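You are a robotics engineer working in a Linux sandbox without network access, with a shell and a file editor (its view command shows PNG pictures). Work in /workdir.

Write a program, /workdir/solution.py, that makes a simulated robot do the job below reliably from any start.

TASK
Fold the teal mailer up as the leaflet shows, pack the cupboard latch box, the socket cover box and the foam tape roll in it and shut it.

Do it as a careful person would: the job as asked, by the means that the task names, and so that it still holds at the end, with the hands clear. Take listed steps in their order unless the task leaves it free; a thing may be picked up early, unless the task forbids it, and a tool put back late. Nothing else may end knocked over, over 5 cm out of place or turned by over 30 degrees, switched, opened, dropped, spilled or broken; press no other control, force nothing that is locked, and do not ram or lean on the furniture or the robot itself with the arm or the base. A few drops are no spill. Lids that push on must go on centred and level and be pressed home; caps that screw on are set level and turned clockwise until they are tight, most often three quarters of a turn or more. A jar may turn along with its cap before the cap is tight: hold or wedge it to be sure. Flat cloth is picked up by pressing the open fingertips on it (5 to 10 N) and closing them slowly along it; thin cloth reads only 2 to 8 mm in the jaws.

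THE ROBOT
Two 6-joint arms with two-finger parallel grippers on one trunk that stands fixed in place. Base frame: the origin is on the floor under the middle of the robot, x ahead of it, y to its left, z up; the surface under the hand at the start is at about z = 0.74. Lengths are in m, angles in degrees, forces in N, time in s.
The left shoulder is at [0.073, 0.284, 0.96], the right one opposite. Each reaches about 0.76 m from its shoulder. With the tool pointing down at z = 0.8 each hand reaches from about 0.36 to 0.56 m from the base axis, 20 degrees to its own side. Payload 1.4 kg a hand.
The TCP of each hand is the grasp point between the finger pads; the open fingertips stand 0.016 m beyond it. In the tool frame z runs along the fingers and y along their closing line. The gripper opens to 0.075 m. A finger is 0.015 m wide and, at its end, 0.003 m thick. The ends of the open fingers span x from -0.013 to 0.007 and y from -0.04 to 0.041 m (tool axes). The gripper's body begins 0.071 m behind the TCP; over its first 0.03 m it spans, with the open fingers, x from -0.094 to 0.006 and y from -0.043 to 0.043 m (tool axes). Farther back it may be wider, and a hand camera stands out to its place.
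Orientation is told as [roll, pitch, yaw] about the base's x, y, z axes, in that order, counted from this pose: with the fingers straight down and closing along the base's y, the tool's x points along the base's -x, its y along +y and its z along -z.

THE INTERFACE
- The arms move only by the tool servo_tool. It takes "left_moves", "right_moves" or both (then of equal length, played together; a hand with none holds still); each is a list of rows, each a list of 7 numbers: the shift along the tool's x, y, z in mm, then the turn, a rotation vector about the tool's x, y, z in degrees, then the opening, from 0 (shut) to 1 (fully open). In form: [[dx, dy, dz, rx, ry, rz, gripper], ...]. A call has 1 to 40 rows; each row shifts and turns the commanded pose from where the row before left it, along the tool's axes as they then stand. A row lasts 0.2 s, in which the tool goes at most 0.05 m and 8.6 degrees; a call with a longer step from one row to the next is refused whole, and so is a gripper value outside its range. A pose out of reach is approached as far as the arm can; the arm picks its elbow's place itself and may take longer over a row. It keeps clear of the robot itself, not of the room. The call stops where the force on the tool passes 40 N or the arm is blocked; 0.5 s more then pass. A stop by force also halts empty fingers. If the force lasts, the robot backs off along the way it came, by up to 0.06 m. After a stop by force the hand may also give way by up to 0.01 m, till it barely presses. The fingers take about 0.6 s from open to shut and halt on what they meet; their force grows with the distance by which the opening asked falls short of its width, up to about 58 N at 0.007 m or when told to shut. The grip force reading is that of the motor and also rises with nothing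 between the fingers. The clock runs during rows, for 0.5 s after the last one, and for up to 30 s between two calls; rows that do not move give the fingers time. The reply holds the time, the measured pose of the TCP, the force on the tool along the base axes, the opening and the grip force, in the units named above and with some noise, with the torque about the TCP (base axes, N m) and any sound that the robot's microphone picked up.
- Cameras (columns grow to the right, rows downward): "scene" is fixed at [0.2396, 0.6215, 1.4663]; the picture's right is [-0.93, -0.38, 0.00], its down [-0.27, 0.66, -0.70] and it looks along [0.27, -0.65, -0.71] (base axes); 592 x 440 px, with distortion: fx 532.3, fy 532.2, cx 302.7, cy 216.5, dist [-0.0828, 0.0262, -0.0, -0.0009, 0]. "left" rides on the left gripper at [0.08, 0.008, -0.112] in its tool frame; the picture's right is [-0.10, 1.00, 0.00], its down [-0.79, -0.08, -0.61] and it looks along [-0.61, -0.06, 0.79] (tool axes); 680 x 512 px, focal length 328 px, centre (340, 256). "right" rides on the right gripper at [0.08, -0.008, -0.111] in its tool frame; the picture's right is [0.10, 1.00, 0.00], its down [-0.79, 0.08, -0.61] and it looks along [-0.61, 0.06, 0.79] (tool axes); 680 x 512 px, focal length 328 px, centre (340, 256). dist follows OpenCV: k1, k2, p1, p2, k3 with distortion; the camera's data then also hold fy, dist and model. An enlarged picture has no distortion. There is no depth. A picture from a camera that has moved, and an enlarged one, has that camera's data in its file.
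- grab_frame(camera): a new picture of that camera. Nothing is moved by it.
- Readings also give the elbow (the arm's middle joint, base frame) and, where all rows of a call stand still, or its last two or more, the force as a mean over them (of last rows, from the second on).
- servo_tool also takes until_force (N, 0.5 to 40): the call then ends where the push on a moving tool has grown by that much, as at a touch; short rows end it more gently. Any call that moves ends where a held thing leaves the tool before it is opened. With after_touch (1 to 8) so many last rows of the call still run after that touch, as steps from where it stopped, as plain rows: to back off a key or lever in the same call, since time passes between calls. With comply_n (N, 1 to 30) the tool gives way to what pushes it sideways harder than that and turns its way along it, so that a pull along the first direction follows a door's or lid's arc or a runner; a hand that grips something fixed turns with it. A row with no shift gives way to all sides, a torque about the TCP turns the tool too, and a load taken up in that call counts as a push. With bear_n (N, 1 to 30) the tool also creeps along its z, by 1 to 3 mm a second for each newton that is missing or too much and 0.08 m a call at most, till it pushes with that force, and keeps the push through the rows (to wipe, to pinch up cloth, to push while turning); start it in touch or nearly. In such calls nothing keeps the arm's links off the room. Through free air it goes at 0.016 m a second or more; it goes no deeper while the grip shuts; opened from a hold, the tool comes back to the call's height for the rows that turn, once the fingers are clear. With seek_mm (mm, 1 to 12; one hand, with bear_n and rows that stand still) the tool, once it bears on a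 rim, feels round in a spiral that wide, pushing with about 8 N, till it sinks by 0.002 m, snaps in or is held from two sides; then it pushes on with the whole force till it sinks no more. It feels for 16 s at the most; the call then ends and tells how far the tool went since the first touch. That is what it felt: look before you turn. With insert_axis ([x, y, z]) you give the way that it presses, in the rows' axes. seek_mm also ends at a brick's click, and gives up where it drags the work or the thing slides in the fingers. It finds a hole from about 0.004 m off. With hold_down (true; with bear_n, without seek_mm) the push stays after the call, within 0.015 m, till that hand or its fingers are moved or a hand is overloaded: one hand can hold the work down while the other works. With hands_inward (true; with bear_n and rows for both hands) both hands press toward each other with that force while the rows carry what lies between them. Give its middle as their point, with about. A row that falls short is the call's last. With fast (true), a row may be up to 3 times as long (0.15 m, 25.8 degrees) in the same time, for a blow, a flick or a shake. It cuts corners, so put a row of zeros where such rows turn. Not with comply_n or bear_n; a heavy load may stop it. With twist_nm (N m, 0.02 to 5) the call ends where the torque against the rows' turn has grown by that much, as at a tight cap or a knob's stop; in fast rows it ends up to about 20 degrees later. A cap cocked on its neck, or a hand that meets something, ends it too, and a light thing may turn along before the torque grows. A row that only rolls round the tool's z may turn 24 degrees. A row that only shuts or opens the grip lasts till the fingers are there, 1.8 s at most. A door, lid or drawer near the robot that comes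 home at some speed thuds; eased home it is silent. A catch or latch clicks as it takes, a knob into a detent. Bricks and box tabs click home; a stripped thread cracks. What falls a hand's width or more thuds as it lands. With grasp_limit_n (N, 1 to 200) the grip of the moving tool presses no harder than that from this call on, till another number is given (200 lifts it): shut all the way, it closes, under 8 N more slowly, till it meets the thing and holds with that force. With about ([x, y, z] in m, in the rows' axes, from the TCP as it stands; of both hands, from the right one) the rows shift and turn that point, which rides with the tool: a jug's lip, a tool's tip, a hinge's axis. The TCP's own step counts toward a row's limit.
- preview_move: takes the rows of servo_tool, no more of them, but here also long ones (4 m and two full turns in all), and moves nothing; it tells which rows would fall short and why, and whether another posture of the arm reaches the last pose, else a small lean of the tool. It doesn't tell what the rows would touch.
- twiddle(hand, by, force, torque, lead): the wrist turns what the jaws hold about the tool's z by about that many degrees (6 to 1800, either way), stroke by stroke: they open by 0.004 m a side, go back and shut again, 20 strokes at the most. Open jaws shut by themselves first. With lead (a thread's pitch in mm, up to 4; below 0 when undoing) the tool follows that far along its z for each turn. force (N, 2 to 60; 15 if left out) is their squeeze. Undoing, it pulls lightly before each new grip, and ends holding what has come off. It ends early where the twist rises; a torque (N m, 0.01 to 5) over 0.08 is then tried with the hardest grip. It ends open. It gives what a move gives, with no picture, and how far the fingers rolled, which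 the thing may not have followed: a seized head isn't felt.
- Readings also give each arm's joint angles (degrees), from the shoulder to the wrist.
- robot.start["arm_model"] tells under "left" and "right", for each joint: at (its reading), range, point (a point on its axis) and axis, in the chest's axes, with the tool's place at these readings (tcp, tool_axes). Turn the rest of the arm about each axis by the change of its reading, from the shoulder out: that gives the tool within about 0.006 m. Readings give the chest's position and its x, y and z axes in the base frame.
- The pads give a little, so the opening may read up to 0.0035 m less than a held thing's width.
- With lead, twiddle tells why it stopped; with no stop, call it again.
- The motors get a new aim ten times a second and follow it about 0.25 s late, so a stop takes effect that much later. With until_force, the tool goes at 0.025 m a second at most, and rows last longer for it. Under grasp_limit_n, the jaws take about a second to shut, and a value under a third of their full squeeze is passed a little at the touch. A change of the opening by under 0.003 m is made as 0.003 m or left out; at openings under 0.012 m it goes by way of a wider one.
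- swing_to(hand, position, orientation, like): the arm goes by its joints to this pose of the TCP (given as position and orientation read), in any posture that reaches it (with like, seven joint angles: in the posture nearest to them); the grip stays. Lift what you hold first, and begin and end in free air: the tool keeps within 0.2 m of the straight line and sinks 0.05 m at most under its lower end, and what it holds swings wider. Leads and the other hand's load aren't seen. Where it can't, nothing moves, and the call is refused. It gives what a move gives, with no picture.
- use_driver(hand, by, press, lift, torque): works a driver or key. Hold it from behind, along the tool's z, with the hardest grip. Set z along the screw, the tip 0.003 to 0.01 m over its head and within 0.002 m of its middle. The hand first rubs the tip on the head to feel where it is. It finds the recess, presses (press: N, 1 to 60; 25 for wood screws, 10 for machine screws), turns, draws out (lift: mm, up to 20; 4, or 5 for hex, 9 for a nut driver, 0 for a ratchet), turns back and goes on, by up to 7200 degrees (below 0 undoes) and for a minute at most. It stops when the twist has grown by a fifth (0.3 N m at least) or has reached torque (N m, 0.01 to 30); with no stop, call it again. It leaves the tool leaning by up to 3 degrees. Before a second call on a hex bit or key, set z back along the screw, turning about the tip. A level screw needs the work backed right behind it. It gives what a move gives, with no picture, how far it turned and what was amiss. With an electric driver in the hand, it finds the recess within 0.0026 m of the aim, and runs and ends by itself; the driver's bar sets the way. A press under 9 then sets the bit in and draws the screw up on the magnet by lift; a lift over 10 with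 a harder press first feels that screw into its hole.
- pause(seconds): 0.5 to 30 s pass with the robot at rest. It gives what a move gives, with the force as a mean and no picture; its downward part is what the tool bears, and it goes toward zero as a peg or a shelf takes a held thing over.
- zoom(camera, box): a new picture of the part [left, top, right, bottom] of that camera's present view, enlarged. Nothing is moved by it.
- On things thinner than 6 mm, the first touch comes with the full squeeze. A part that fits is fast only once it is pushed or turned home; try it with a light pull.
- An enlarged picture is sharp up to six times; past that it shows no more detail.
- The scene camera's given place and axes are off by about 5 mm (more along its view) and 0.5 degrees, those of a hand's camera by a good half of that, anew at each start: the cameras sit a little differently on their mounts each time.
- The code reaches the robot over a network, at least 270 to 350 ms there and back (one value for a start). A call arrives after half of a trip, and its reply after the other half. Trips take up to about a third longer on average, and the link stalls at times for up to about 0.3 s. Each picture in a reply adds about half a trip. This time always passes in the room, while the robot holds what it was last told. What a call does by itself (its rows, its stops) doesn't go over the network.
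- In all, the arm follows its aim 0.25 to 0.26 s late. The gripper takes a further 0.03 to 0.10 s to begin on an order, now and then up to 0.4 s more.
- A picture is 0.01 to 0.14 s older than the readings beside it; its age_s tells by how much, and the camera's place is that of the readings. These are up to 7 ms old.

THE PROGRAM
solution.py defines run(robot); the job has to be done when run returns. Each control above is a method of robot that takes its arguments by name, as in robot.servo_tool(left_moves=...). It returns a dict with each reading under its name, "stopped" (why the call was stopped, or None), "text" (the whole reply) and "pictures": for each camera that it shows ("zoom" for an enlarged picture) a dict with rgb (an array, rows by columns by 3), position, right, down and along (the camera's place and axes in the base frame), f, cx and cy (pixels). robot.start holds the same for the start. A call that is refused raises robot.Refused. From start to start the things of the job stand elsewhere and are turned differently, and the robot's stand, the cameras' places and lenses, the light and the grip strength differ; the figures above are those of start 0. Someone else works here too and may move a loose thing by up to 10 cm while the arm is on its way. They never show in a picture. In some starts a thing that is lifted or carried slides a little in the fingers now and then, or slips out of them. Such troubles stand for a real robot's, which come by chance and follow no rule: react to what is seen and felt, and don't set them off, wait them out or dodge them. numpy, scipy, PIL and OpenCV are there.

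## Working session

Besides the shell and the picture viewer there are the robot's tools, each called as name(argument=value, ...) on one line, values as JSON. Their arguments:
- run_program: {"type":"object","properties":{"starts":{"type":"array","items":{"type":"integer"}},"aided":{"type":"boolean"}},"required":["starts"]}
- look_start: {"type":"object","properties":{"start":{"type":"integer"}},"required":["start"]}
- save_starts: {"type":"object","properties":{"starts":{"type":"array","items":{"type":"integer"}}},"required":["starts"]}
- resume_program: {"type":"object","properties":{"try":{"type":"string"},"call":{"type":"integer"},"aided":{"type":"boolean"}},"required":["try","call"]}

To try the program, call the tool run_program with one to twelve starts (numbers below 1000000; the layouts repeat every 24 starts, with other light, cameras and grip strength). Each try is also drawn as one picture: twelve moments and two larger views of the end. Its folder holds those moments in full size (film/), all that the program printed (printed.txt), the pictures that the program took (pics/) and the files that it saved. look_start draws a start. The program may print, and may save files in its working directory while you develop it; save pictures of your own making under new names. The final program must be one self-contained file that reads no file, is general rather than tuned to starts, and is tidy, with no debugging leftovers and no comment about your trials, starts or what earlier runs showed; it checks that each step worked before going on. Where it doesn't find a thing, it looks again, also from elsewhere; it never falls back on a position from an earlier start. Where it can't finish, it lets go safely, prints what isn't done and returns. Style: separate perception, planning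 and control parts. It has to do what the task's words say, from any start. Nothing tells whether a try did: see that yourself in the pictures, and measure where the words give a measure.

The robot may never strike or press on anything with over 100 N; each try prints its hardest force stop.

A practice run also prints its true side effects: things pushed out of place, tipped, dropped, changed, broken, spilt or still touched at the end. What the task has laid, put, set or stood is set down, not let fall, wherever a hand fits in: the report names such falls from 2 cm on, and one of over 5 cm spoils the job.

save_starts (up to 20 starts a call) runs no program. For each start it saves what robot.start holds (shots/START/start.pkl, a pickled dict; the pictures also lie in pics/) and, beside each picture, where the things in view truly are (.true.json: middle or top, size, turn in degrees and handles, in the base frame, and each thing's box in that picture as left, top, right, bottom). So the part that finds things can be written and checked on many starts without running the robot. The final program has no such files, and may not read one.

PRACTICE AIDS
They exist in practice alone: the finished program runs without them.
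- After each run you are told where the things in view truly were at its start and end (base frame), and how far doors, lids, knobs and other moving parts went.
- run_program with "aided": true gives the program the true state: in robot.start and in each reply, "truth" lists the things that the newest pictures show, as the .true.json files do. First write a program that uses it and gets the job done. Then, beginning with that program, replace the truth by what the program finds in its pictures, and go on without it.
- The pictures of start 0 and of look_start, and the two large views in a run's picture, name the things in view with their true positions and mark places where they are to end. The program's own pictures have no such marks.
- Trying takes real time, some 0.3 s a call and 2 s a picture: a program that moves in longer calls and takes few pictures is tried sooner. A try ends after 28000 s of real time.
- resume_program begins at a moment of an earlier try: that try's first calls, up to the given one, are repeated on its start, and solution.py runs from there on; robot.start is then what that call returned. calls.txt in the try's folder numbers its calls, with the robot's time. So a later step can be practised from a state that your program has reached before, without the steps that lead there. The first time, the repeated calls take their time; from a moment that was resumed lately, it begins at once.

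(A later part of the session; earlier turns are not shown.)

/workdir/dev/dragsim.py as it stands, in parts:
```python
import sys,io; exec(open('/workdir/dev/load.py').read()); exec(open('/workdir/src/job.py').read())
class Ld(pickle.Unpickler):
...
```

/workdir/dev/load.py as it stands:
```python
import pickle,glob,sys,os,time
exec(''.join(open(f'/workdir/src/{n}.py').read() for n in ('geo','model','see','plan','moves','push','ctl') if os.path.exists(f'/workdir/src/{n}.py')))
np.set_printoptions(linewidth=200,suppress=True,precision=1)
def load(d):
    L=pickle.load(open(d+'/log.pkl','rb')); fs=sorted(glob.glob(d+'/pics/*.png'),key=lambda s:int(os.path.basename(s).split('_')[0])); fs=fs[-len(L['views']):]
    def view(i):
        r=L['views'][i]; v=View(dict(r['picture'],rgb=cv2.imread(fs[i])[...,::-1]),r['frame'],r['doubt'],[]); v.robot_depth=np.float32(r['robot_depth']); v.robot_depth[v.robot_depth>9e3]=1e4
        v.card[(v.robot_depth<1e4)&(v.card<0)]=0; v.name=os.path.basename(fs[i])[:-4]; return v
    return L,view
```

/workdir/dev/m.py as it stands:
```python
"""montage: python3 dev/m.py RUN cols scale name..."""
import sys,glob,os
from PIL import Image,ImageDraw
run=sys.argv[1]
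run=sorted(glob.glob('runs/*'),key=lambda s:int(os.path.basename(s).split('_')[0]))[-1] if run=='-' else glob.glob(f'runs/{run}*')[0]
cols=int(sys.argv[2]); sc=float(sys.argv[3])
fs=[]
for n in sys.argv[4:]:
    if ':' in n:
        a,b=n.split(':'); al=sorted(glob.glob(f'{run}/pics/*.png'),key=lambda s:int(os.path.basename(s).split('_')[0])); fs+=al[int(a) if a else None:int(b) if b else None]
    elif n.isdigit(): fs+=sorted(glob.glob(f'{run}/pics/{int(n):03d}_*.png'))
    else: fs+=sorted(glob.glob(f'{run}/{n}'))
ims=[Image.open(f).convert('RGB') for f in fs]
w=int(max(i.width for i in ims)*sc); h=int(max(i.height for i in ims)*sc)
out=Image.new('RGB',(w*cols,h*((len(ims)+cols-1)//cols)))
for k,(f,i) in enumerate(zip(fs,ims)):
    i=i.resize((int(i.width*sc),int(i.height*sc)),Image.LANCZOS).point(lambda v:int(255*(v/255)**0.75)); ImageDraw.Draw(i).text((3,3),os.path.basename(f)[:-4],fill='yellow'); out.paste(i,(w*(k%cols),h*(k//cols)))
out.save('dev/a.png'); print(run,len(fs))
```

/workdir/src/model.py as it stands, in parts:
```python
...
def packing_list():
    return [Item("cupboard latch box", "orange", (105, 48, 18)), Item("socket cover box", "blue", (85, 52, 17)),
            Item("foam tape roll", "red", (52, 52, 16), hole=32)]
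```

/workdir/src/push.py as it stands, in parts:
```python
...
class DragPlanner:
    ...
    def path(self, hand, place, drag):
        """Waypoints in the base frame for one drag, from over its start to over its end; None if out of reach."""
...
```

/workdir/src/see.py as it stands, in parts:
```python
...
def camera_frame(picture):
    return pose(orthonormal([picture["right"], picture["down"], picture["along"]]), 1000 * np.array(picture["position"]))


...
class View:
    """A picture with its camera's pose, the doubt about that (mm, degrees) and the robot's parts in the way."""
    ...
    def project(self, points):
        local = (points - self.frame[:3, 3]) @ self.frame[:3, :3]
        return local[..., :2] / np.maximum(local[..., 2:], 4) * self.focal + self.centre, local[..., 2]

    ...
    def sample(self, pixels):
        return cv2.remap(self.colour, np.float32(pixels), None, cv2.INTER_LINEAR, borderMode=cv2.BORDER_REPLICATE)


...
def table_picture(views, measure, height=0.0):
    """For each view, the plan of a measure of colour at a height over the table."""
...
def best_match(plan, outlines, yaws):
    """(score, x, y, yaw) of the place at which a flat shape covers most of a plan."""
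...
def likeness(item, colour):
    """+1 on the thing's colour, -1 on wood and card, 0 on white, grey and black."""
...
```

View /workdir/dev/a.png

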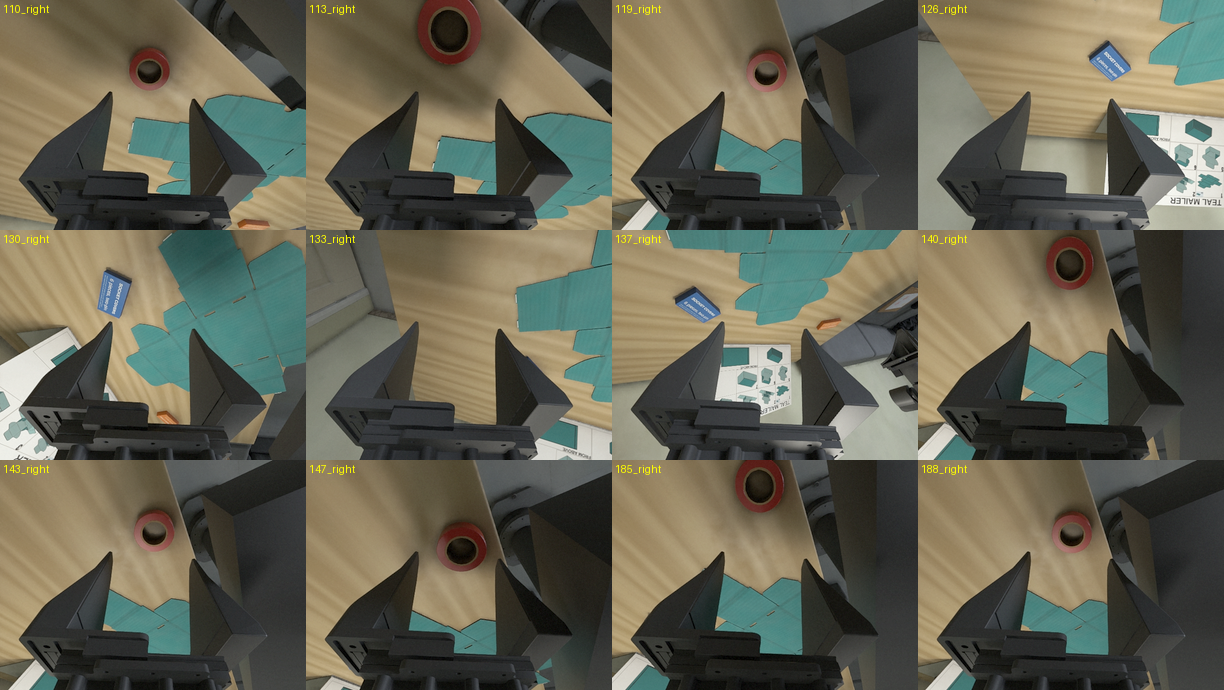

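```bash
cd /workdir; cat > /tmp/t.py <<'EOF'
exec(open('/workdir/dev/load.py').read()); import json
def raw(run,name):
    p=json.load(open(f'/workdir/runs/{run}/pics/{name}.json')); p['rgb']=cv2.imread(f'/workdir/runs/{run}/pics/{name}.png')[...,::-1]; return p
roll=packing_list()[2]; tiles=[]
for n in ('110','113','119','140','143','147','185','188'):
    p=raw('077_start133',n+'_right'); v=View(p,camera_frame(p),(1,1),[])
    plans=np.maximum(0,table_picture([v],lambda c:likeness(roll,c),16)); pl=plans-np.maximum(0,[cv2.blur(np.nan_to_num(q),(61,61))-0.1 for q in plans])*2
    sc=best_match(np.nan_to_num(pl[0]),[roll.top],[0])
    c=np.array([sc[1],sc[2],756.]); ring=c+21*np.c_[np.cos(np.arange(8)*np.pi/4),np.sin(np.arange(8)*np.pi/4),np.zeros(8)]
    print(n,np.round(sc,2),v.sample(v.project(ring)[0][None])[0].mean(0).round(), camera_frame(p)[:3,3].round())
    tiles.append(np.hstack([p['rgb'][:260,200:560],np.uint8(127*(1+likeness(roll,v.colour)))[:260,200:560,None].repeat(3,2)]))
cv2.imwrite('/workdir/dev/a.png',cv2.resize(np.vstack([np.hstack(tiles[i:i+2]) for i in range(0,8,2)]),None,fx=.7,fy=.7)[...,::-1])
EOF
python3 /tmp/t.py; sed -n '128,175p' runs/077_start133/calls.txt | awk '{printf "%s:%s:%s ", $1,$2,substr($4,1,4)}'
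```

```text
110 [   0.6  252.  -368.     0. ] [81. 32. 26.] [ 187. -404.  944.]
113 [   0.5  212.  -404.     0. ] [67. 19. 15.] [ 189. -408.  898.]
119 [   0.6  216.  -408.     0. ] [108.  55.  49.] [ 179. -476.  943.]
140 [   0.6  212.  -408.     0. ] [68. 21. 15.] [ 196. -436.  943.]
143 [   0.6  216.  -408.     0. ] [109.  56.  50.] [ 180. -478.  943.]
147 [   0.6  216.  -408.     0. ] [63. 23. 19.] [ 181. -478.  896.]
185 [   0.6  212.  -404.     0. ] [65. 18. 14.] [ 196. -425.  943.]
188 [   0.6  216.  -408.     0. ] [105.  53.  47.] [ 179. -478.  944.]
128:176.2:serv 129:176.6:grab 130:177.2:prev 131:181.0:serv 132:181.4:grab 133:182.1:prev 134:186.8:serv 135:187.2:grab 136:187.9:prev 137:192.5:serv 138:192.9:grab 139:193.5:prev 140:196.2:serv 141:196.6:grab 142:197.2:prev 143:199.6:serv 144:200.0:prev 145:201.5:serv 146:201.9:grab 147:202.5:prev 148:207.2:serv 149:207.6:grab 150:208.2:prev 151:212.3:serv 152:212.8:grab 153:213.4:prev 154:216.3:serv 155:216.6:grab 156:217.5:prev 157:220.8:serv 158:221.2:grab 159:221.8:prev 160:223.3:serv 161:223.8:grab 162:224.5:prev 163:224.9:grab 164:225.5:prev 165:227.9:serv 166:228.3:prev 167:232.0:serv 168:232.4:grab 169:233.0:prev 170:237.8:serv 171:238.2:grab 172:238.8:prev 173:243.4:serv 174:243.8:grab 175:244.4:prev 
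```

View /workdir/dev/a.png

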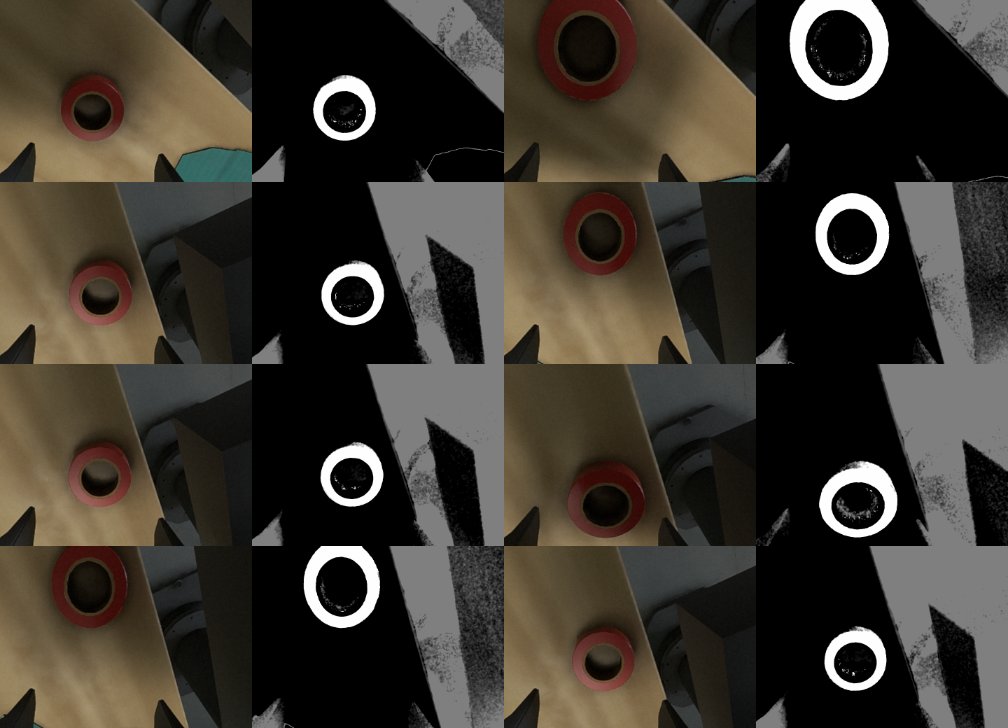

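```bash
cd /workdir; awk '$2>690 && $2<1000' runs/077_start132/calls.txt | grep -v preview | awk '{printf "%s:%d:%s ", $1,$2,substr($4,1,2)}'; echo; python3 - <<'EOF'
import glob,json,os
out=[]
for f in sorted(glob.glob('runs/077_start132/pics/*.json'),key=lambda s:int(os.path.basename(s).split('_')[0])):
    out.append(os.path.basename(f)[:-5])
print(' '.join(o[:6] for o in out[75:150])); print(json.load(open(f)).keys())
EOF
```

```text
427:691:se 428:691:gr 429:691:zo 431:694:se 432:694:gr 434:697:se 436:702:se 437:711:pa 439:714:se 440:715:gr 441:715:zo 443:717:se 445:720:se 447:722:se 449:727:se 451:729:se 452:729:gr 453:730:zo 455:732:se 457:736:se 458:737:sw 459:737:gr 461:739:se 463:747:se 465:751:se 466:751:gr 467:751:zo 469:755:se 470:755:gr 472:757:se 474:763:se 475:771:pa 477:775:se 478:775:gr 479:776:zo 481:778:se 483:780:se 485:782:se 487:787:se 489:789:se 490:790:gr 491:790:zo 493:792:se 495:795:se 497:800:se 498:801:se 500:808:se 502:811:se 503:811:gr 504:812:zo 506:815:se 508:819:se 510:827:se 511:829:se 513:830:se 514:831:se 516:835:se 517:836:se 519:839:se 521:841:se 522:842:se 524:844:se 526:847:se 527:849:sw 529:851:se 531:854:se 532:855:sw 533:855:gr 534:856:zo 535:856:gr 537:865:se 538:865:gr 540:868:se 541:871:se 543:875:se 544:876:se 546:878:se 547:878:gr 548:879:zo 550:884:se 552:887:se 553:887:gr 555:890:se 557:894:se 559:897:se 561:901:se 563:905:se 565:908:se 567:911:se 569:914:se 570:915:se 572:917:se 574:921:se 575:922:sw 577:924:se 579:927:se 580:928:sw 581:929:gr 582:929:zo 583:930:gr 585:938:se 586:938:gr 588:945:se 589:945:gr 591:958:se 592:958:gr 594:971:se 595:971:gr 597:974:se 598:978:se 600:982:se 601:984:se 603:986:se 604:986:gr 605:986:zo 607:992:se 609:995:se 610:995:gr 612:998:se 
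339_ri 340_zo 350_ri 351_zo 356_le 357_zo 358_ri 368_le 369_zo 372_le 379_ri 388_ri 389_zo 392_ri 400_ri 401_zo 409_ri 416_le 425_le 426_zo 429_le 438_le 439_zo 450_le 451_zo 460_le 461_zo 467_le 474_le 475_zo 478_le 487_le 488_zo 499_le 500_zo 506_le 514_le 515_zo 518_le 526_le 527_zo 538_le 539_zo 552_le 553_zo 583_le 584_zo 585_ri 588_le 598_le 599_zo 604_ri 633_le 634_zo 635_ri 638_le 641_le 644_le 647_le 657_le 658_zo 663_ri 692_le 693_zo 694_ri 697_le 706_le 707_zo 712_ri 744_le 745_zo 746_ri 747_le 748_zo 749_ri
dict_keys(['position', 'right', 'down', 'along', 'f', 'cx', 'cy', 'age_s'])
```

View /workdir/runs/077_start132/film.png

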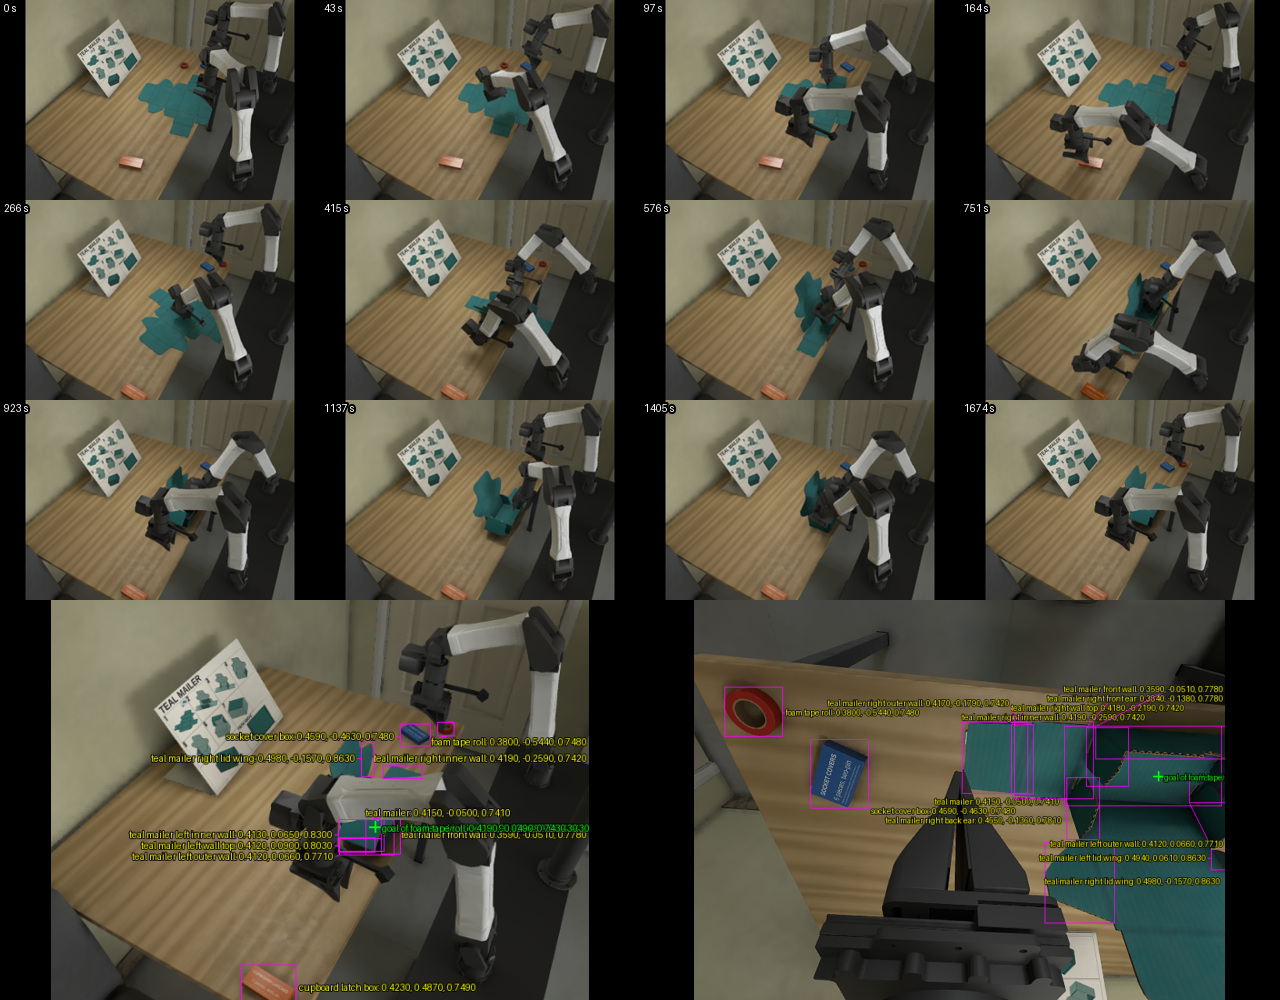

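```bash
cd /workdir; python3 dev/m.py 077_start132 4 0.5 526 527 538 539 552 553 583 584 585 588 598 604
```

```text
runs/077_start132 12
```

View /workdir/dev/a.png

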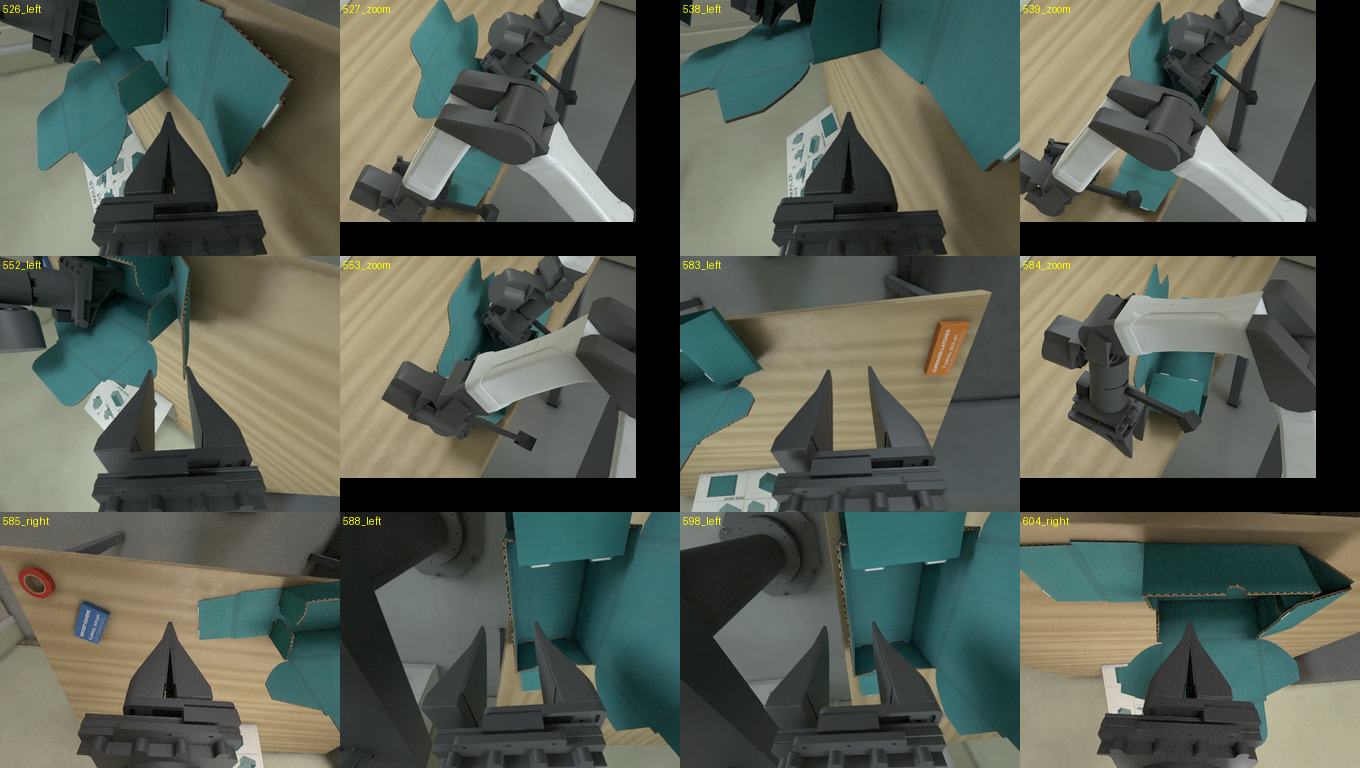

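```bash
cd /workdir; ls dev/e*.py; for d in runs/0[67]*_start*; do [ -f $d/log.txt ] || continue; n=$(awk '/== 9 |== 10 /{f=1} /CK 11/{f=0} f' $d/log.txt | grep -c -E "look#.* (LT|RT)=[0-9]+ (LI|RI)=[2-8][0-9]"); [ $n -gt 0 ] && echo -n "$(basename $d):$n "; done; echo; python3 dev/m.py 077_start132 4 0.5 633 634 635 692 693 694 744 745 746 747 748 749
```

```text
dev/e1.py
dev/e2.py
dev/e3.py
dev/e4.py
dev/e5.py
dev/eh.py
dev/ends.py
dev/exp1.py
dev/exp2.py
dev/exp3.py
dev/exp4.py
060_start0:2 061_start9:6 062_start0:4 063_start0:1 066_start10:3 067_start1:12 067_start17:11 067_start20:12 067_start22:8 068_start0:3 068_start11:4 068_start13:5 068_start14:1 068_start15:4 068_start18:3 068_start3:4 068_start5:5 068_start7:5 068_start8:5 069_start11:4 069_start15:3 069_start23:5 069_start3:1 070_start25:2 
runs/077_start132 12
```

View /workdir/dev/a.png

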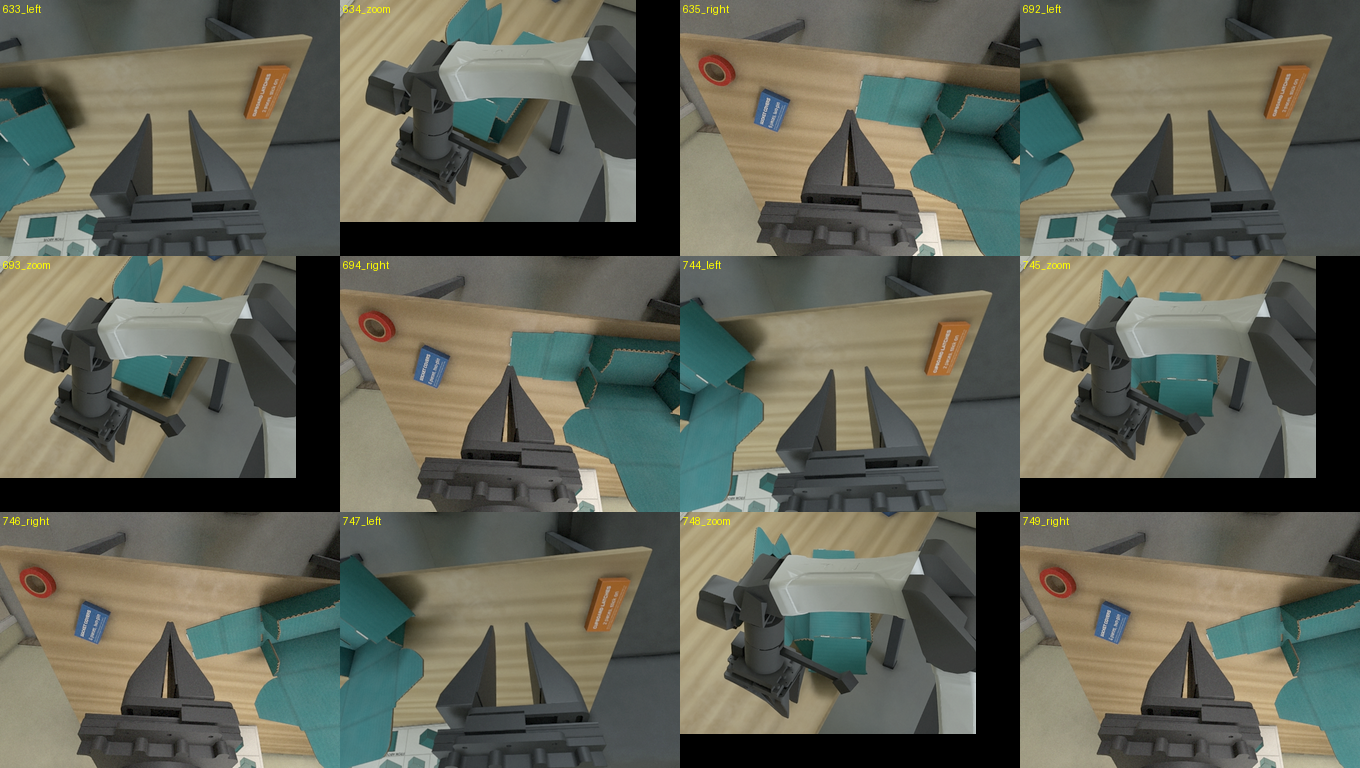

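```bash
cd /workdir; for r in 069_start11 069_start15 069_start23 070_start25; do echo "## $r"; awk '/== 9 |== 10 /{f=1} /CK 11/{f=0} f' runs/$r/log.txt | grep -E "peek|TROUBLE|look#.*[LR]T=|heard|==" | sed -E 's/ v[0-9]+//; s/ (front|back)=[0-9.]+//g; s/ [LR][FB]E=[-0-9.]+//g; s/\.[0-9] / /g; s/ +/ /g; s/: the force.*//; s/\. / /g' | cut -c1-95 | head -34; done
```

```text
## 069_start11
799 == 9 roll the left side wall
867 TROUBLE 511 stopped in row 1 (right hand)
881 look#42 n520 l2 0.2s [410 -1 0.] LO=38 ERR LT=-5
898 peek n527 w=9.0/7 P=0 tip=[23 90 23.] LO=89 LT=67 LI=112.0
903 peek n531 w=12.3/12 P=0 tip=[22 87 22.] LO=90 LT=66 LI=110.4
908 peek n535 w=12.0/12 P=26 tip=[17 94 12.] LO=90 LT=69 LI=108.1
912 peek n539 w=8.5/3 P=26 tip=[18 95 12.] LO=90 LT=69 LI=110.4
916 peek n543 w=11.5/12 P=26 tip=[17 94 12.] LO=89 LT=69 LI=109.3
920 peek n547 w=11.8/12 P=0 tip=[24 88 22.] LO=89 LT=69 LI=109.6
924 peek n551 w=8.5/3 P=0 tip=[24 90 22.] LO=90 LT=69 LI=111.0
928 peek n555 w=8.5/3 P=18 tip=[23 91 19.] LO=90 LT=69 LI=111.0
933 peek n559 w=11.8/12 P=28 tip=[18 95 11.] LO=89 LT=69 LI=109.5
936 peek n563 w=8.5/3 P=28 tip=[18 95 12.] LO=90 LT=71 LI=108.9
940 peek n567 w=13.8/14 P=28 tip=[17 93 12.] LO=89 LT=69 LI=109.3
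944 peek n570 w=13.8/14 P=0 tip=[25 87 23.] LO=89 LT=69 LI=109.4
947 peek n574 w=13.8/12 P=0 tip=[25 87 23.] LO=89 LT=69 LI=109.4
952 peek n578 w=13.8/12 P=26 tip=[19 93 12.] LO=89 LT=69 LI=109.2
956 peek n582 w=8.5/3 P=26 tip=[20 95 13.] LO=90 LT=71 LI=109.0
959 peek n586 w=11.8/12 P=26 tip=[20 93 13.] LO=89 LT=69 LI=109.3
964 peek n590 w=11.8/12 P=0 tip=[26 87 23.] LO=89 LT=69 LI=109.4
968 peek n594 w=8.5/3 P=0 tip=[26 89 23.] LO=90 LT=69 LI=110.9
972 peek n598 w=8.5/3 P=18 tip=[25 91 20.] LO=90 LT=69 LI=110.9
977 peek n602 w=11.8/12 P=28 tip=[19 94 12.] LO=89 LT=69 LI=108.5
980 peek n606 w=8.5/3 P=28 tip=[20 95 12.] LO=90 LT=70 LI=109.8
984 peek n610 w=13.5/14 P=28 tip=[19 92 12.] LO=89 LT=69 LI=109.2
988 peek n613 w=13.5/14 P=0 tip=[27 86 23.] LO=90 LT=69 LI=109.6
991 peek n617 w=13.5/12 P=0 tip=[27 86 23.] LO=90 LT=69 LI=109.5
996 peek n621 w=13.8/12 P=26 tip=[20 91 13.] LO=89 LT=69 LI=109.2
1000 peek n625 w=8.5/3 P=26 tip=[21 94 14.] LO=90 LT=70 LI=110.0
1004 peek n629 w=11.5/12 P=26 tip=[21 92 13.] LO=89 LT=69 LI=109.3
1008 peek n633 w=11.8/12 P=0 tip=[28 87 23.] LO=89 LT=68 LI=109.2
1012 peek n637 w=8.5/3 P=0 tip=[28 88 23.] LO=90 LT=68 LI=111.3
1016 peek n641 w=8.5/3 P=18 tip=[27 90 20.] LO=90 LT=68 LI=111.4
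1020 peek n645 w=12.0/12 P=28 tip=[21 92 13.] LO=89 LT=69 LI=107.6
## 069_start15
780 == 9 roll the left side wall
824 look#36 n485 l2 0.6s [405 2 -0.] LO=-1 LI=7 ERR LI=13 LT=-11
848 look#37 n498 l2 0.2s [407 3 -1.] LO=38 ERR LI=13 LT=-12
865 peek n504 w=9.0/7 P=0 tip=[24 89 25.] LO=90 LT=69 LI=110.7
871 look#38 n510 l2 0.9s [409 1 -1.] LO=51 LT=48 LI=61 ERR LI=-7 LT=6
882 peek n514 w=74.9/75 P=2 tip=[ 1 71 91.] LO=90 LT=47 LI=60.5
887 TROUBLE 517 stopped in row 14 (right hand)
893 TROUBLE 521 stopped in row 10 (right hand)
929 look#39 n543 l5 9.4s [428 -46 -4.] LO=51 LT=6 LI=73 ERR LT=18 LI=-17
938 look#40 n546 l1 0.1s [429 -48 -4.] ERR LI=-17 LT=18
952 look#41 n556 l2 0.1s [403 -2 -1.] ERR LI=-19 LT=17
965 peek n563 w=0.0/0 P=0 tip=[ 5 -40 16.] RO=0 RT=-0 lid=-0.9
977 peek n570 w=74.5/75 P=2 tip=[ 0 72 91.] LO=91 LT=5 LI=72 lid=-0.9
983 TROUBLE 573 stopped in row 19 (right hand)
989 TROUBLE 577 stopped in row 9 (right hand)
1015 look#43 n596 l4 5.6s [410 -57 1.] LO=52 LT=6 LI=74 ERR LT=11 LI=-11
1024 look#44 n599 l1 0.1s [413 -60 1.] ERR LI=-12 LT=10
1038 look#45 n609 l2 0.1s [404 1 0.] ERR LI=-12 LT=10
1051 peek n616 w=0.0/0 P=0 tip=[ 6 -40 16.] RO=0 RT=0 lid=-1.0
1063 peek n623 w=74.9/75 P=2 tip=[ 0 72 91.] LO=91 LT=5 LI=74 lid=-1.0
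1068 TROUBLE 626 stopped in row 18 (right hand)
1075 TROUBLE 630 stopped in row 10 (right hand)
## 069_start23
733 == 9 roll the left side wall
781 look#38 n471 l3 2.1s [406 0 1.] LO=0 LI=13 ERR LI=7 LT=-5
796 look#39 n483 l2 0.2s [407 1 1.] ERR LT=-5 LI=5
818 look#40 n496 l2 0.2s [407 1 1.] LO=38 ERR LI=4 LT=-6
834 peek n502 w=8.9/7 P=0 tip=[26 90 25.] LO=90 LT=68 LI=111.3
838 peek n506 w=11.8/12 P=0 tip=[27 89 22.] LO=89 LT=69 LI=108.0
843 peek n510 w=11.8/12 P=26 tip=[20 93 13.] LO=90 LT=69 LI=108.0
846 peek n514 w=8.9/3 P=26 tip=[20 94 13.] LO=90 LT=70 LI=110.0
850 peek n518 w=11.8/12 P=26 tip=[20 92 13.] LO=89 LT=69 LI=109.4
855 peek n522 w=11.8/12 P=0 tip=[29 89 22.] LO=90 LT=68 LI=110.0
863 peek n526 w=8.6/3 P=0 tip=[29 91 23.] LO=89 LT=69 LI=110.3
867 peek n530 w=8.6/3 P=18 tip=[26 91 20.] LO=89 LT=69 LI=110.2
871 peek n534 w=11.8/12 P=28 tip=[21 93 13.] LO=89 LT=69 LI=109.2
874 peek n538 w=8.6/3 P=28 tip=[21 94 13.] LO=90 LT=72 LI=108.1
878 peek n542 w=13.9/14 P=28 tip=[20 92 11.] LO=89 LT=84 LI=95.8
882 peek n545 w=13.9/14 P=0 tip=[29 88 21.] LO=89 LT=87 LI=92.1
885 peek n549 w=10.8/12 P=0 tip=[29 89 21.] LO=90 LT=87 LI=92.1
890 peek n553 w=10.8/12 P=26 tip=[22 93 13.] LO=90 LT=90 LI=90.2
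898 peek n557 w=8.9/3 P=26 tip=[22 93 14.] LO=89 LT=90 LI=90.1
902 peek n561 w=11.8/12 P=26 tip=[23 92 13.] LO=89 LT=90 LI=89.1
907 peek n565 w=12.0/12 P=0 tip=[29 89 20.] LO=89 LT=90 LI=89.1
915 peek n569 w=8.9/3 P=0 tip=[30 91 21.] LO=89 LT=90 LI=89.6
920 peek n573 w=8.9/3 P=18 tip=[27 91 18.] LO=89 LT=90 LI=89.7
924 peek n577 w=12.0/12 P=28 tip=[21 93 11.] LO=89 LT=90 LI=88.9
932 peek n581 w=8.9/3 P=28 tip=[22 94 12.] LO=90 LT=91 LI=89.1
935 peek n585 w=13.9/14 P=28 tip=[21 92 12.] LO=89 LT=91 LI=88.3
939 peek n588 w=13.9/14 P=0 tip=[30 87 21.] LO=90 LT=91 LI=88.4
943 peek n592 w=11.0/12 P=0 tip=[30 89 21.] LO=90 LT=91 LI=88.4
947 peek n596 w=11.0/12 P=26 tip=[23 93 13.] LO=89 LT=91 LI=88.4
951 peek n600 w=8.9/3 P=26 tip=[23 93 14.] LO=90 LT=91 LI=88.6
955 peek n604 w=11.8/12 P=26 tip=[23 91 13.] LO=89 LT=91 LI=87.8
960 peek n608 w=11.8/12 P=0 tip=[30 89 21.] LO=89 LT=91 LI=87.9
963 peek n612 w=8.9/3 P=0 tip=[30 91 21.] LO=89 LT=92 LI=88.4
967 peek n616 w=8.9/3 P=18 tip=[28 91 18.] LO=89 LT=92 LI=88.4
## 070_start25
727 == 9 roll the left side wall
775 look#37 n471 l2 0.6s [404 5 -0.] LO=-0 LI=3 ERR LI=16 LT=-15
798 look#38 n484 l2 0.2s [406 4 -1.] LO=37 ERR LI=15 LT=-16
814 peek n490 w=9.0/7 P=0 tip=[26 88 28.] LO=90 LT=69 LI=110.5
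820 peek n494 w=8.8/3 P=26 tip=[20 89 18.] LO=90 LT=76 LI=103.5
822 ~ 496 heard: click, click
835 == 10 roll the right side wall
867 look#42 n528 r2 0.6s [405 -1 -1.] RO=-0 RI=10 ERR RI=10 RT=-8
890 look#43 n541 r2 0.3s [408 1 -1.] RO=37 ERR RI=8 RT=-9
907 peek n547 w=21.6/7 P=0 tip=[ 24 -83 26.] RO=89 RT=86 RI=79.5
911 peek n551 w=25.6/26 P=0 tip=[ 26 -80 26.] RO=89 RT=86 RI=77.0
916 peek n555 w=13.2/6 P=0 tip=[ 21 -89 37.] RO=89 RT=71 RI=103.6
921 peek n559 w=8.8/3 P=26 tip=[ 15 -93 12.] RO=90 RT=79 RI=100.5
925 peek n563 w=12.0/12 P=26 tip=[ 16 -91 11.] RO=89 RT=90 RI=89.6
929 peek n567 w=8.8/3 P=26 tip=[ 16 -92 12.] RO=90 RT=90 RI=89.7
934 peek n571 w=12.0/12 P=26 tip=[ 16 -91 12.] RO=89 RT=90 RI=88.9
938 peek n575 w=8.8/3 P=26 tip=[ 16 -92 12.] RO=90 RT=91 RI=89.3
942 peek n579 w=11.8/12 P=26 tip=[ 17 -91 12.] RO=89 RT=91 RI=88.4
947 peek n583 w=12.0/12 P=0 tip=[ 24 -90 21.] RO=89 RT=91 RI=88.4
953 peek n587 w=9.2/3 P=28 tip=[ 16 -92 12.] RO=90 RT=91 RI=89.1
957 peek n591 w=8.8/3 P=28 tip=[ 16 -92 12.] RO=90 RT=91 RI=89.2
962 peek n595 w=13.6/14 P=28 tip=[ 16 -91 10.] RO=89 RT=91 RI=88.4
965 peek n598 w=14.0/14 P=0 tip=[ 24 -89 22.] RO=89 RT=91 RI=88.4
971 peek n602 w=8.8/3 P=26 tip=[ 18 -92 14.] RO=90 RT=91 RI=89.3
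976 peek n606 w=11.8/12 P=26 tip=[ 19 -90 13.] RO=89 RT=90 RI=88.5
980 peek n610 w=8.8/3 P=26 tip=[ 19 -92 13.] RO=90 RT=91 RI=88.7
984 peek n614 w=11.6/12 P=26 tip=[ 19 -90 14.] RO=89 RT=91 RI=88.0
988 peek n618 w=8.6/3 P=26 tip=[ 18 -92 13.] RO=90 RT=92 RI=88.3
993 peek n622 w=11.6/12 P=26 tip=[ 19 -90 13.] RO=89 RT=91 RI=87.5
998 peek n626 w=11.8/12 P=0 tip=[ 26 -89 22.] RO=89 RT=91 RI=87.5
1004 peek n630 w=9.2/3 P=28 tip=[ 17 -93 10.] RO=89 RT=92 RI=88.2
1008 peek n634 w=8.6/3 P=28 tip=[ 18 -92 10.] RO=90 RT=92 RI=88.4
1012 peek n638 w=13.8/14 P=28 tip=[ 18 -90 10.] RO=89 RT=91 RI=87.6
1016 peek n641 w=13.8/14 P=0 tip=[ 27 -88 22.] RO=89 RT=91 RI=87.6
```

```bash
cd /workdir; ls; wc -l src/*; ls /tmp/ed.py /tmp/src_c15; cat src/plan.py
```

```text
__pycache__
dev
pics
runs
shots
solution.py
src
src_old
start0
   286 src/ctl.py
   174 src/geo.py
   933 src/job.py
   173 src/model.py
   337 src/moves.py
   183 src/plan.py
   145 src/push.py
   464 src/see.py
  2695 total
/tmp/ed.py

/tmp/src_c15:
ctl.py
geo.py
job.py
model.py
moves.py
plan.py
push.py
see.py


# ======================================================================= planning: postures and routes

STAND_FRONT = 165.0  # the robot's own stand reaches nearly this far forward
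MIRROR = np.diag([1.0, -1.0, 1.0, 1.0])
SIGHT_ORIGIN = np.array([80.0, 0.0, -112.0])  # a hand's camera, in its tool frame
SIGHT_LINE = unit([-0.33, 0.0, 0.94])         # the middle of what the fingers leave of its view


class Waypoint(NamedTuple):
    """A tool pose, the force with which a point of the hand is to push there, and the opening (None: as it is)."""

    tool: np.ndarray
    push: tuple = (0, 0, 0)
    opening: float = None
    contact: tuple = FINGERTIPS


def lean(yaw=0.0, roll=0.0, pitch=0.0):
    """Fingers down and turned by yaw; then roll > 0 points them toward +Y, pitch > 0 toward +X."""
    return turn("y", -pitch) @ turn("x", roll) @ turn("z", yaw) @ FINGERS_DOWN


def fingertip(point, rotation, across=0.0, along=0.0):
    """Tool pose that puts the fingertips (or a spot that far off them along the tool's y and x) at a point."""
    return pose(rotation, np.asarray(point, float) - rotation @ [along, across, TIP])


def backed(tool, distance):
    return tool @ pose(None, (0, 0, -distance))


def for_hand(hand, tool):
    """A pose written for the left hand, mirrored for the right one."""
    return tool if hand == "left" else MIRROR @ tool @ MIRROR


def standby(hand):
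    return for_hand(hand, pose(lean(), (345, 310, 930)))


def posture_for(arm, goal, slack=3.0):
    """Joint angles that reach a pose with some slack to the limits and clear of the stand, or None."""
    kinematics = arm.kinematics
    wrist = apply(goal, (-44, 0, -150)) - kinematics.points[0]
    corners = apply(goal, [(95, 0, -111), (6, 45, -90), (6, -45, -90), (-94, 45, -90), (-94, -45, -90), (-44, 0, -190)])
    if np.linalg.norm(wrist) > 590 or np.any((corners[:, 0] < STAND_FRONT) & (corners[:, 2] < 900)):
        return None
    guess = np.array([np.degrees(np.arctan2(wrist[1], wrist[0])) * kinematics.axes[0, 2], 30, 90, 55, 90, 0])
    seen = kinematics.forward(guess)[:3, :3].T @ goal[:3, 0]
    sense = kinematics.axes[5] @ kinematics.tool[:3, 2]
    guess[5] = np.clip(sense * np.degrees(np.arctan2(seen[1], seen[0])), -110, 110)
    angles, miss = kinematics.solve(goal, guess)
    room = np.minimum(angles - arm.offsets - kinematics.limits[:, 0], kinematics.limits[:, 1] - angles + arm.offsets)
    return angles if miss < 0.5 and room.min() > slack and 25 < angles[2] < 165 - 2 * slack else None


class Room:
    """What is known to stand around the robot."""

    def __init__(self):
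        self.mailer, self.table, self.items = None, None, packing_list()

    def spare(self, arm, angles, other_arm):
        """By how much an arm in this posture is farther than it has to be from everything."""
        tool, joints, _ = arm.kinematics.chain(angles)
        points = np.vstack(hand_parts(tool, arm.opening) + link_parts(joints)[1:] + [apply(tool, arm.load)])
        spares = [points[:, 2].min() - TABLE_Z - 30, np.maximum(points[:, 0] - STAND_FRONT, points[:, 2] - 900).min(),
                  other_arm.query(points, distance_upper_bound=100)[0].min() - 35]
        if self.mailer:
            spares.append(self.mailer.distance(points) - 14)
        if self.table:
            spares.append(self.table.leaflet_distance(points).min() - 15)
        return min(spares)


def routes(arm, end, room, other_arm):
    """Runs of postures that lead to another one, straight or by way of lifts; the short and clear ones come first."""
    start, forward = arm.posture + arm.offsets, arm.kinematics.forward
    low, high = arm.kinematics.limits.T + arm.offsets

    def lifts(angles):
        tool = forward(angles)
        raised = [backed(tool, 50), shifted(tool, (0, 0, 80)), shifted(backed(tool, 50), (0, 60 * SIDES[arm.hand], 70))]
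        return [[]] + [[np.clip(arm.kinematics.solve(goal, angles)[0], low + 4, high - 4)] for goal in raised]

    def spread(stops):
        return np.vstack([np.linspace(a, b, int(np.abs(b - a).max() / 5.5) + 2)[1:] for a, b in zip(stops, stops[1:])])

    def intrusion(postures):
        spares = np.array([room.spare(arm, angles, other_arm) for angles in postures])
        steps = np.arange(len(spares))
        allowed = np.minimum(0, np.minimum(at_start + 3 * steps, at_end + 3 * steps[::-1]) - 1)
        return (np.minimum(0, spares - allowed) ** 2).sum()

    def candidates():
        yield spread([start, end])
        middles, leaving, arriving = ([], [posture_for(arm, standby(arm.hand))]), lifts(start), lifts(end)
        detours = [spread([start, *a, *b, *c, end]) for a in leaving for b in middles for c in arriving]
        yield from sorted(detours[1:], key=len)

    at_start, at_end, tight = room.spare(arm, start, other_arm), room.spare(arm, end, other_arm), []
    for route in candidates():
        cost = intrusion(route)
        if cost <= 4:
            yield route
        else:
            tight.append((cost, route))
    yield from (route for cost, route in sorted(tight, key=lambda pair: pair[0])[:3])


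def viewpoints(arm, target, room, other_arm, distances, spare=15.0):
    """Postures from which the hand's camera has a point in view."""
    found = []
    for yaw, roll, pitch in lattice((-120, 40, 5), (-54, 18, 5), (-15, 30, 4)):
        for distance in distances:
            rotation = for_hand(arm.hand, pose(lean(yaw, roll, pitch)))[:3, :3]
            angles = posture_for(arm, pose(rotation, target - rotation @ (SIGHT_ORIGIN + distance * SIGHT_LINE)), 8)
            if angles is not None and room.spare(arm, angles, other_arm) > spare:
                found.append(angles)
    return found


def varied_tour(postures, start, count):
    """So many postures that differ most from each other, in a short order."""
    postures, chosen = np.array(postures), [0]
    while len(chosen) < min(count, len(postures)):
        apart = np.linalg.norm((postures[:, None] - postures[chosen]) * (2, 2, 1, 1, 1, 0.5), axis=2)
        chosen.append(int(apart.min(1).argmax()))
    tour = [start]
    while chosen:
        nearest = min(chosen, key=lambda index: np.abs(postures[index] - tour[-1]).max())
        chosen.remove(nearest)
        tour.append(postures[nearest])
    return tour[1:]


# ======================================================================= planning: grasps

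GRASP_HEIGHT = 6.0  # of the fingertips over the bottom of a thing


def grasps(item, loose):
    """Tool poses on a thing, in its own frame, the squarest first; loose ones lean and leave it askew in the hand."""
    found, slants = [], lattice((0, 36, 5), (-20, 20, 5), (-6, 6, 3), (0, 18, 2)) if loose else [(0, 0, 0, 0)]
    for yaw in range(0, 360, 30) if item.round else (0, 180):
        for pitch, skew, roll, shift in slants:
            if not (item.round and (skew or shift)):
                height = GRASP_HEIGHT + abs(roll) / 2 + pitch / 12
                tool = fingertip((-shift, 0, height), turn("z", skew) @ lean(0, roll, pitch))
                found.append((pitch + 1.5 * abs(skew) + 3 * abs(roll) + shift, pose(turn("z", yaw)) @ tool))
    return [tool for _, tool in sorted(found, key=lambda pair: pair[0])]


def can_grasp(arm, tool):
    return all(posture_for(arm, goal) is not None for goal in (tool, backed(tool, 70)))


def choose_grasp(arm, item, place, others, loose):
    """The squarest grasp that the arm reaches with its open hand clear of the other things, or None."""
    for grasp in grasps(item, loose):
        hand = np.vstack(hand_parts(place @ grasp, OPEN))
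        body = hand[hand[:, 2] > TABLE_Z + 10]
        if all(thing.distance(body) > 6 for thing in others) and can_grasp(arm, place @ grasp):
            return grasp
    return None


def parking_place(arm, item, grasp, others, room):
    """A free place far to the arm's side, where the thing can be set down with this grasp and taken up squarely."""
    def awkwardness(spot):
        x, y, yaw = spot
        return max(485 - y, (y - 485) / 5) + 0.15 * abs(x - 380) + 40 * abs(cos_sin(yaw)[1])

    for x, y, yaw in sorted(lattice((265, 535, 19), (385, 565, 13), (-180, 150, 12)), key=awkwardness):
        place = on_table(x, y * SIDES[arm.hand], yaw)
        hull = apply(place, item.hull)
        if (room.table.margin(hull).min() > 22
                and all(thing.distance(hull) > (20 if thing is room.mailer else 45) for thing in others)
                and can_grasp(arm, place @ grasp) and choose_grasp(arm, item, place, others, False) is not None):
            return place
    raise Trouble(f"there is no room to set the {item.name} aside")
```

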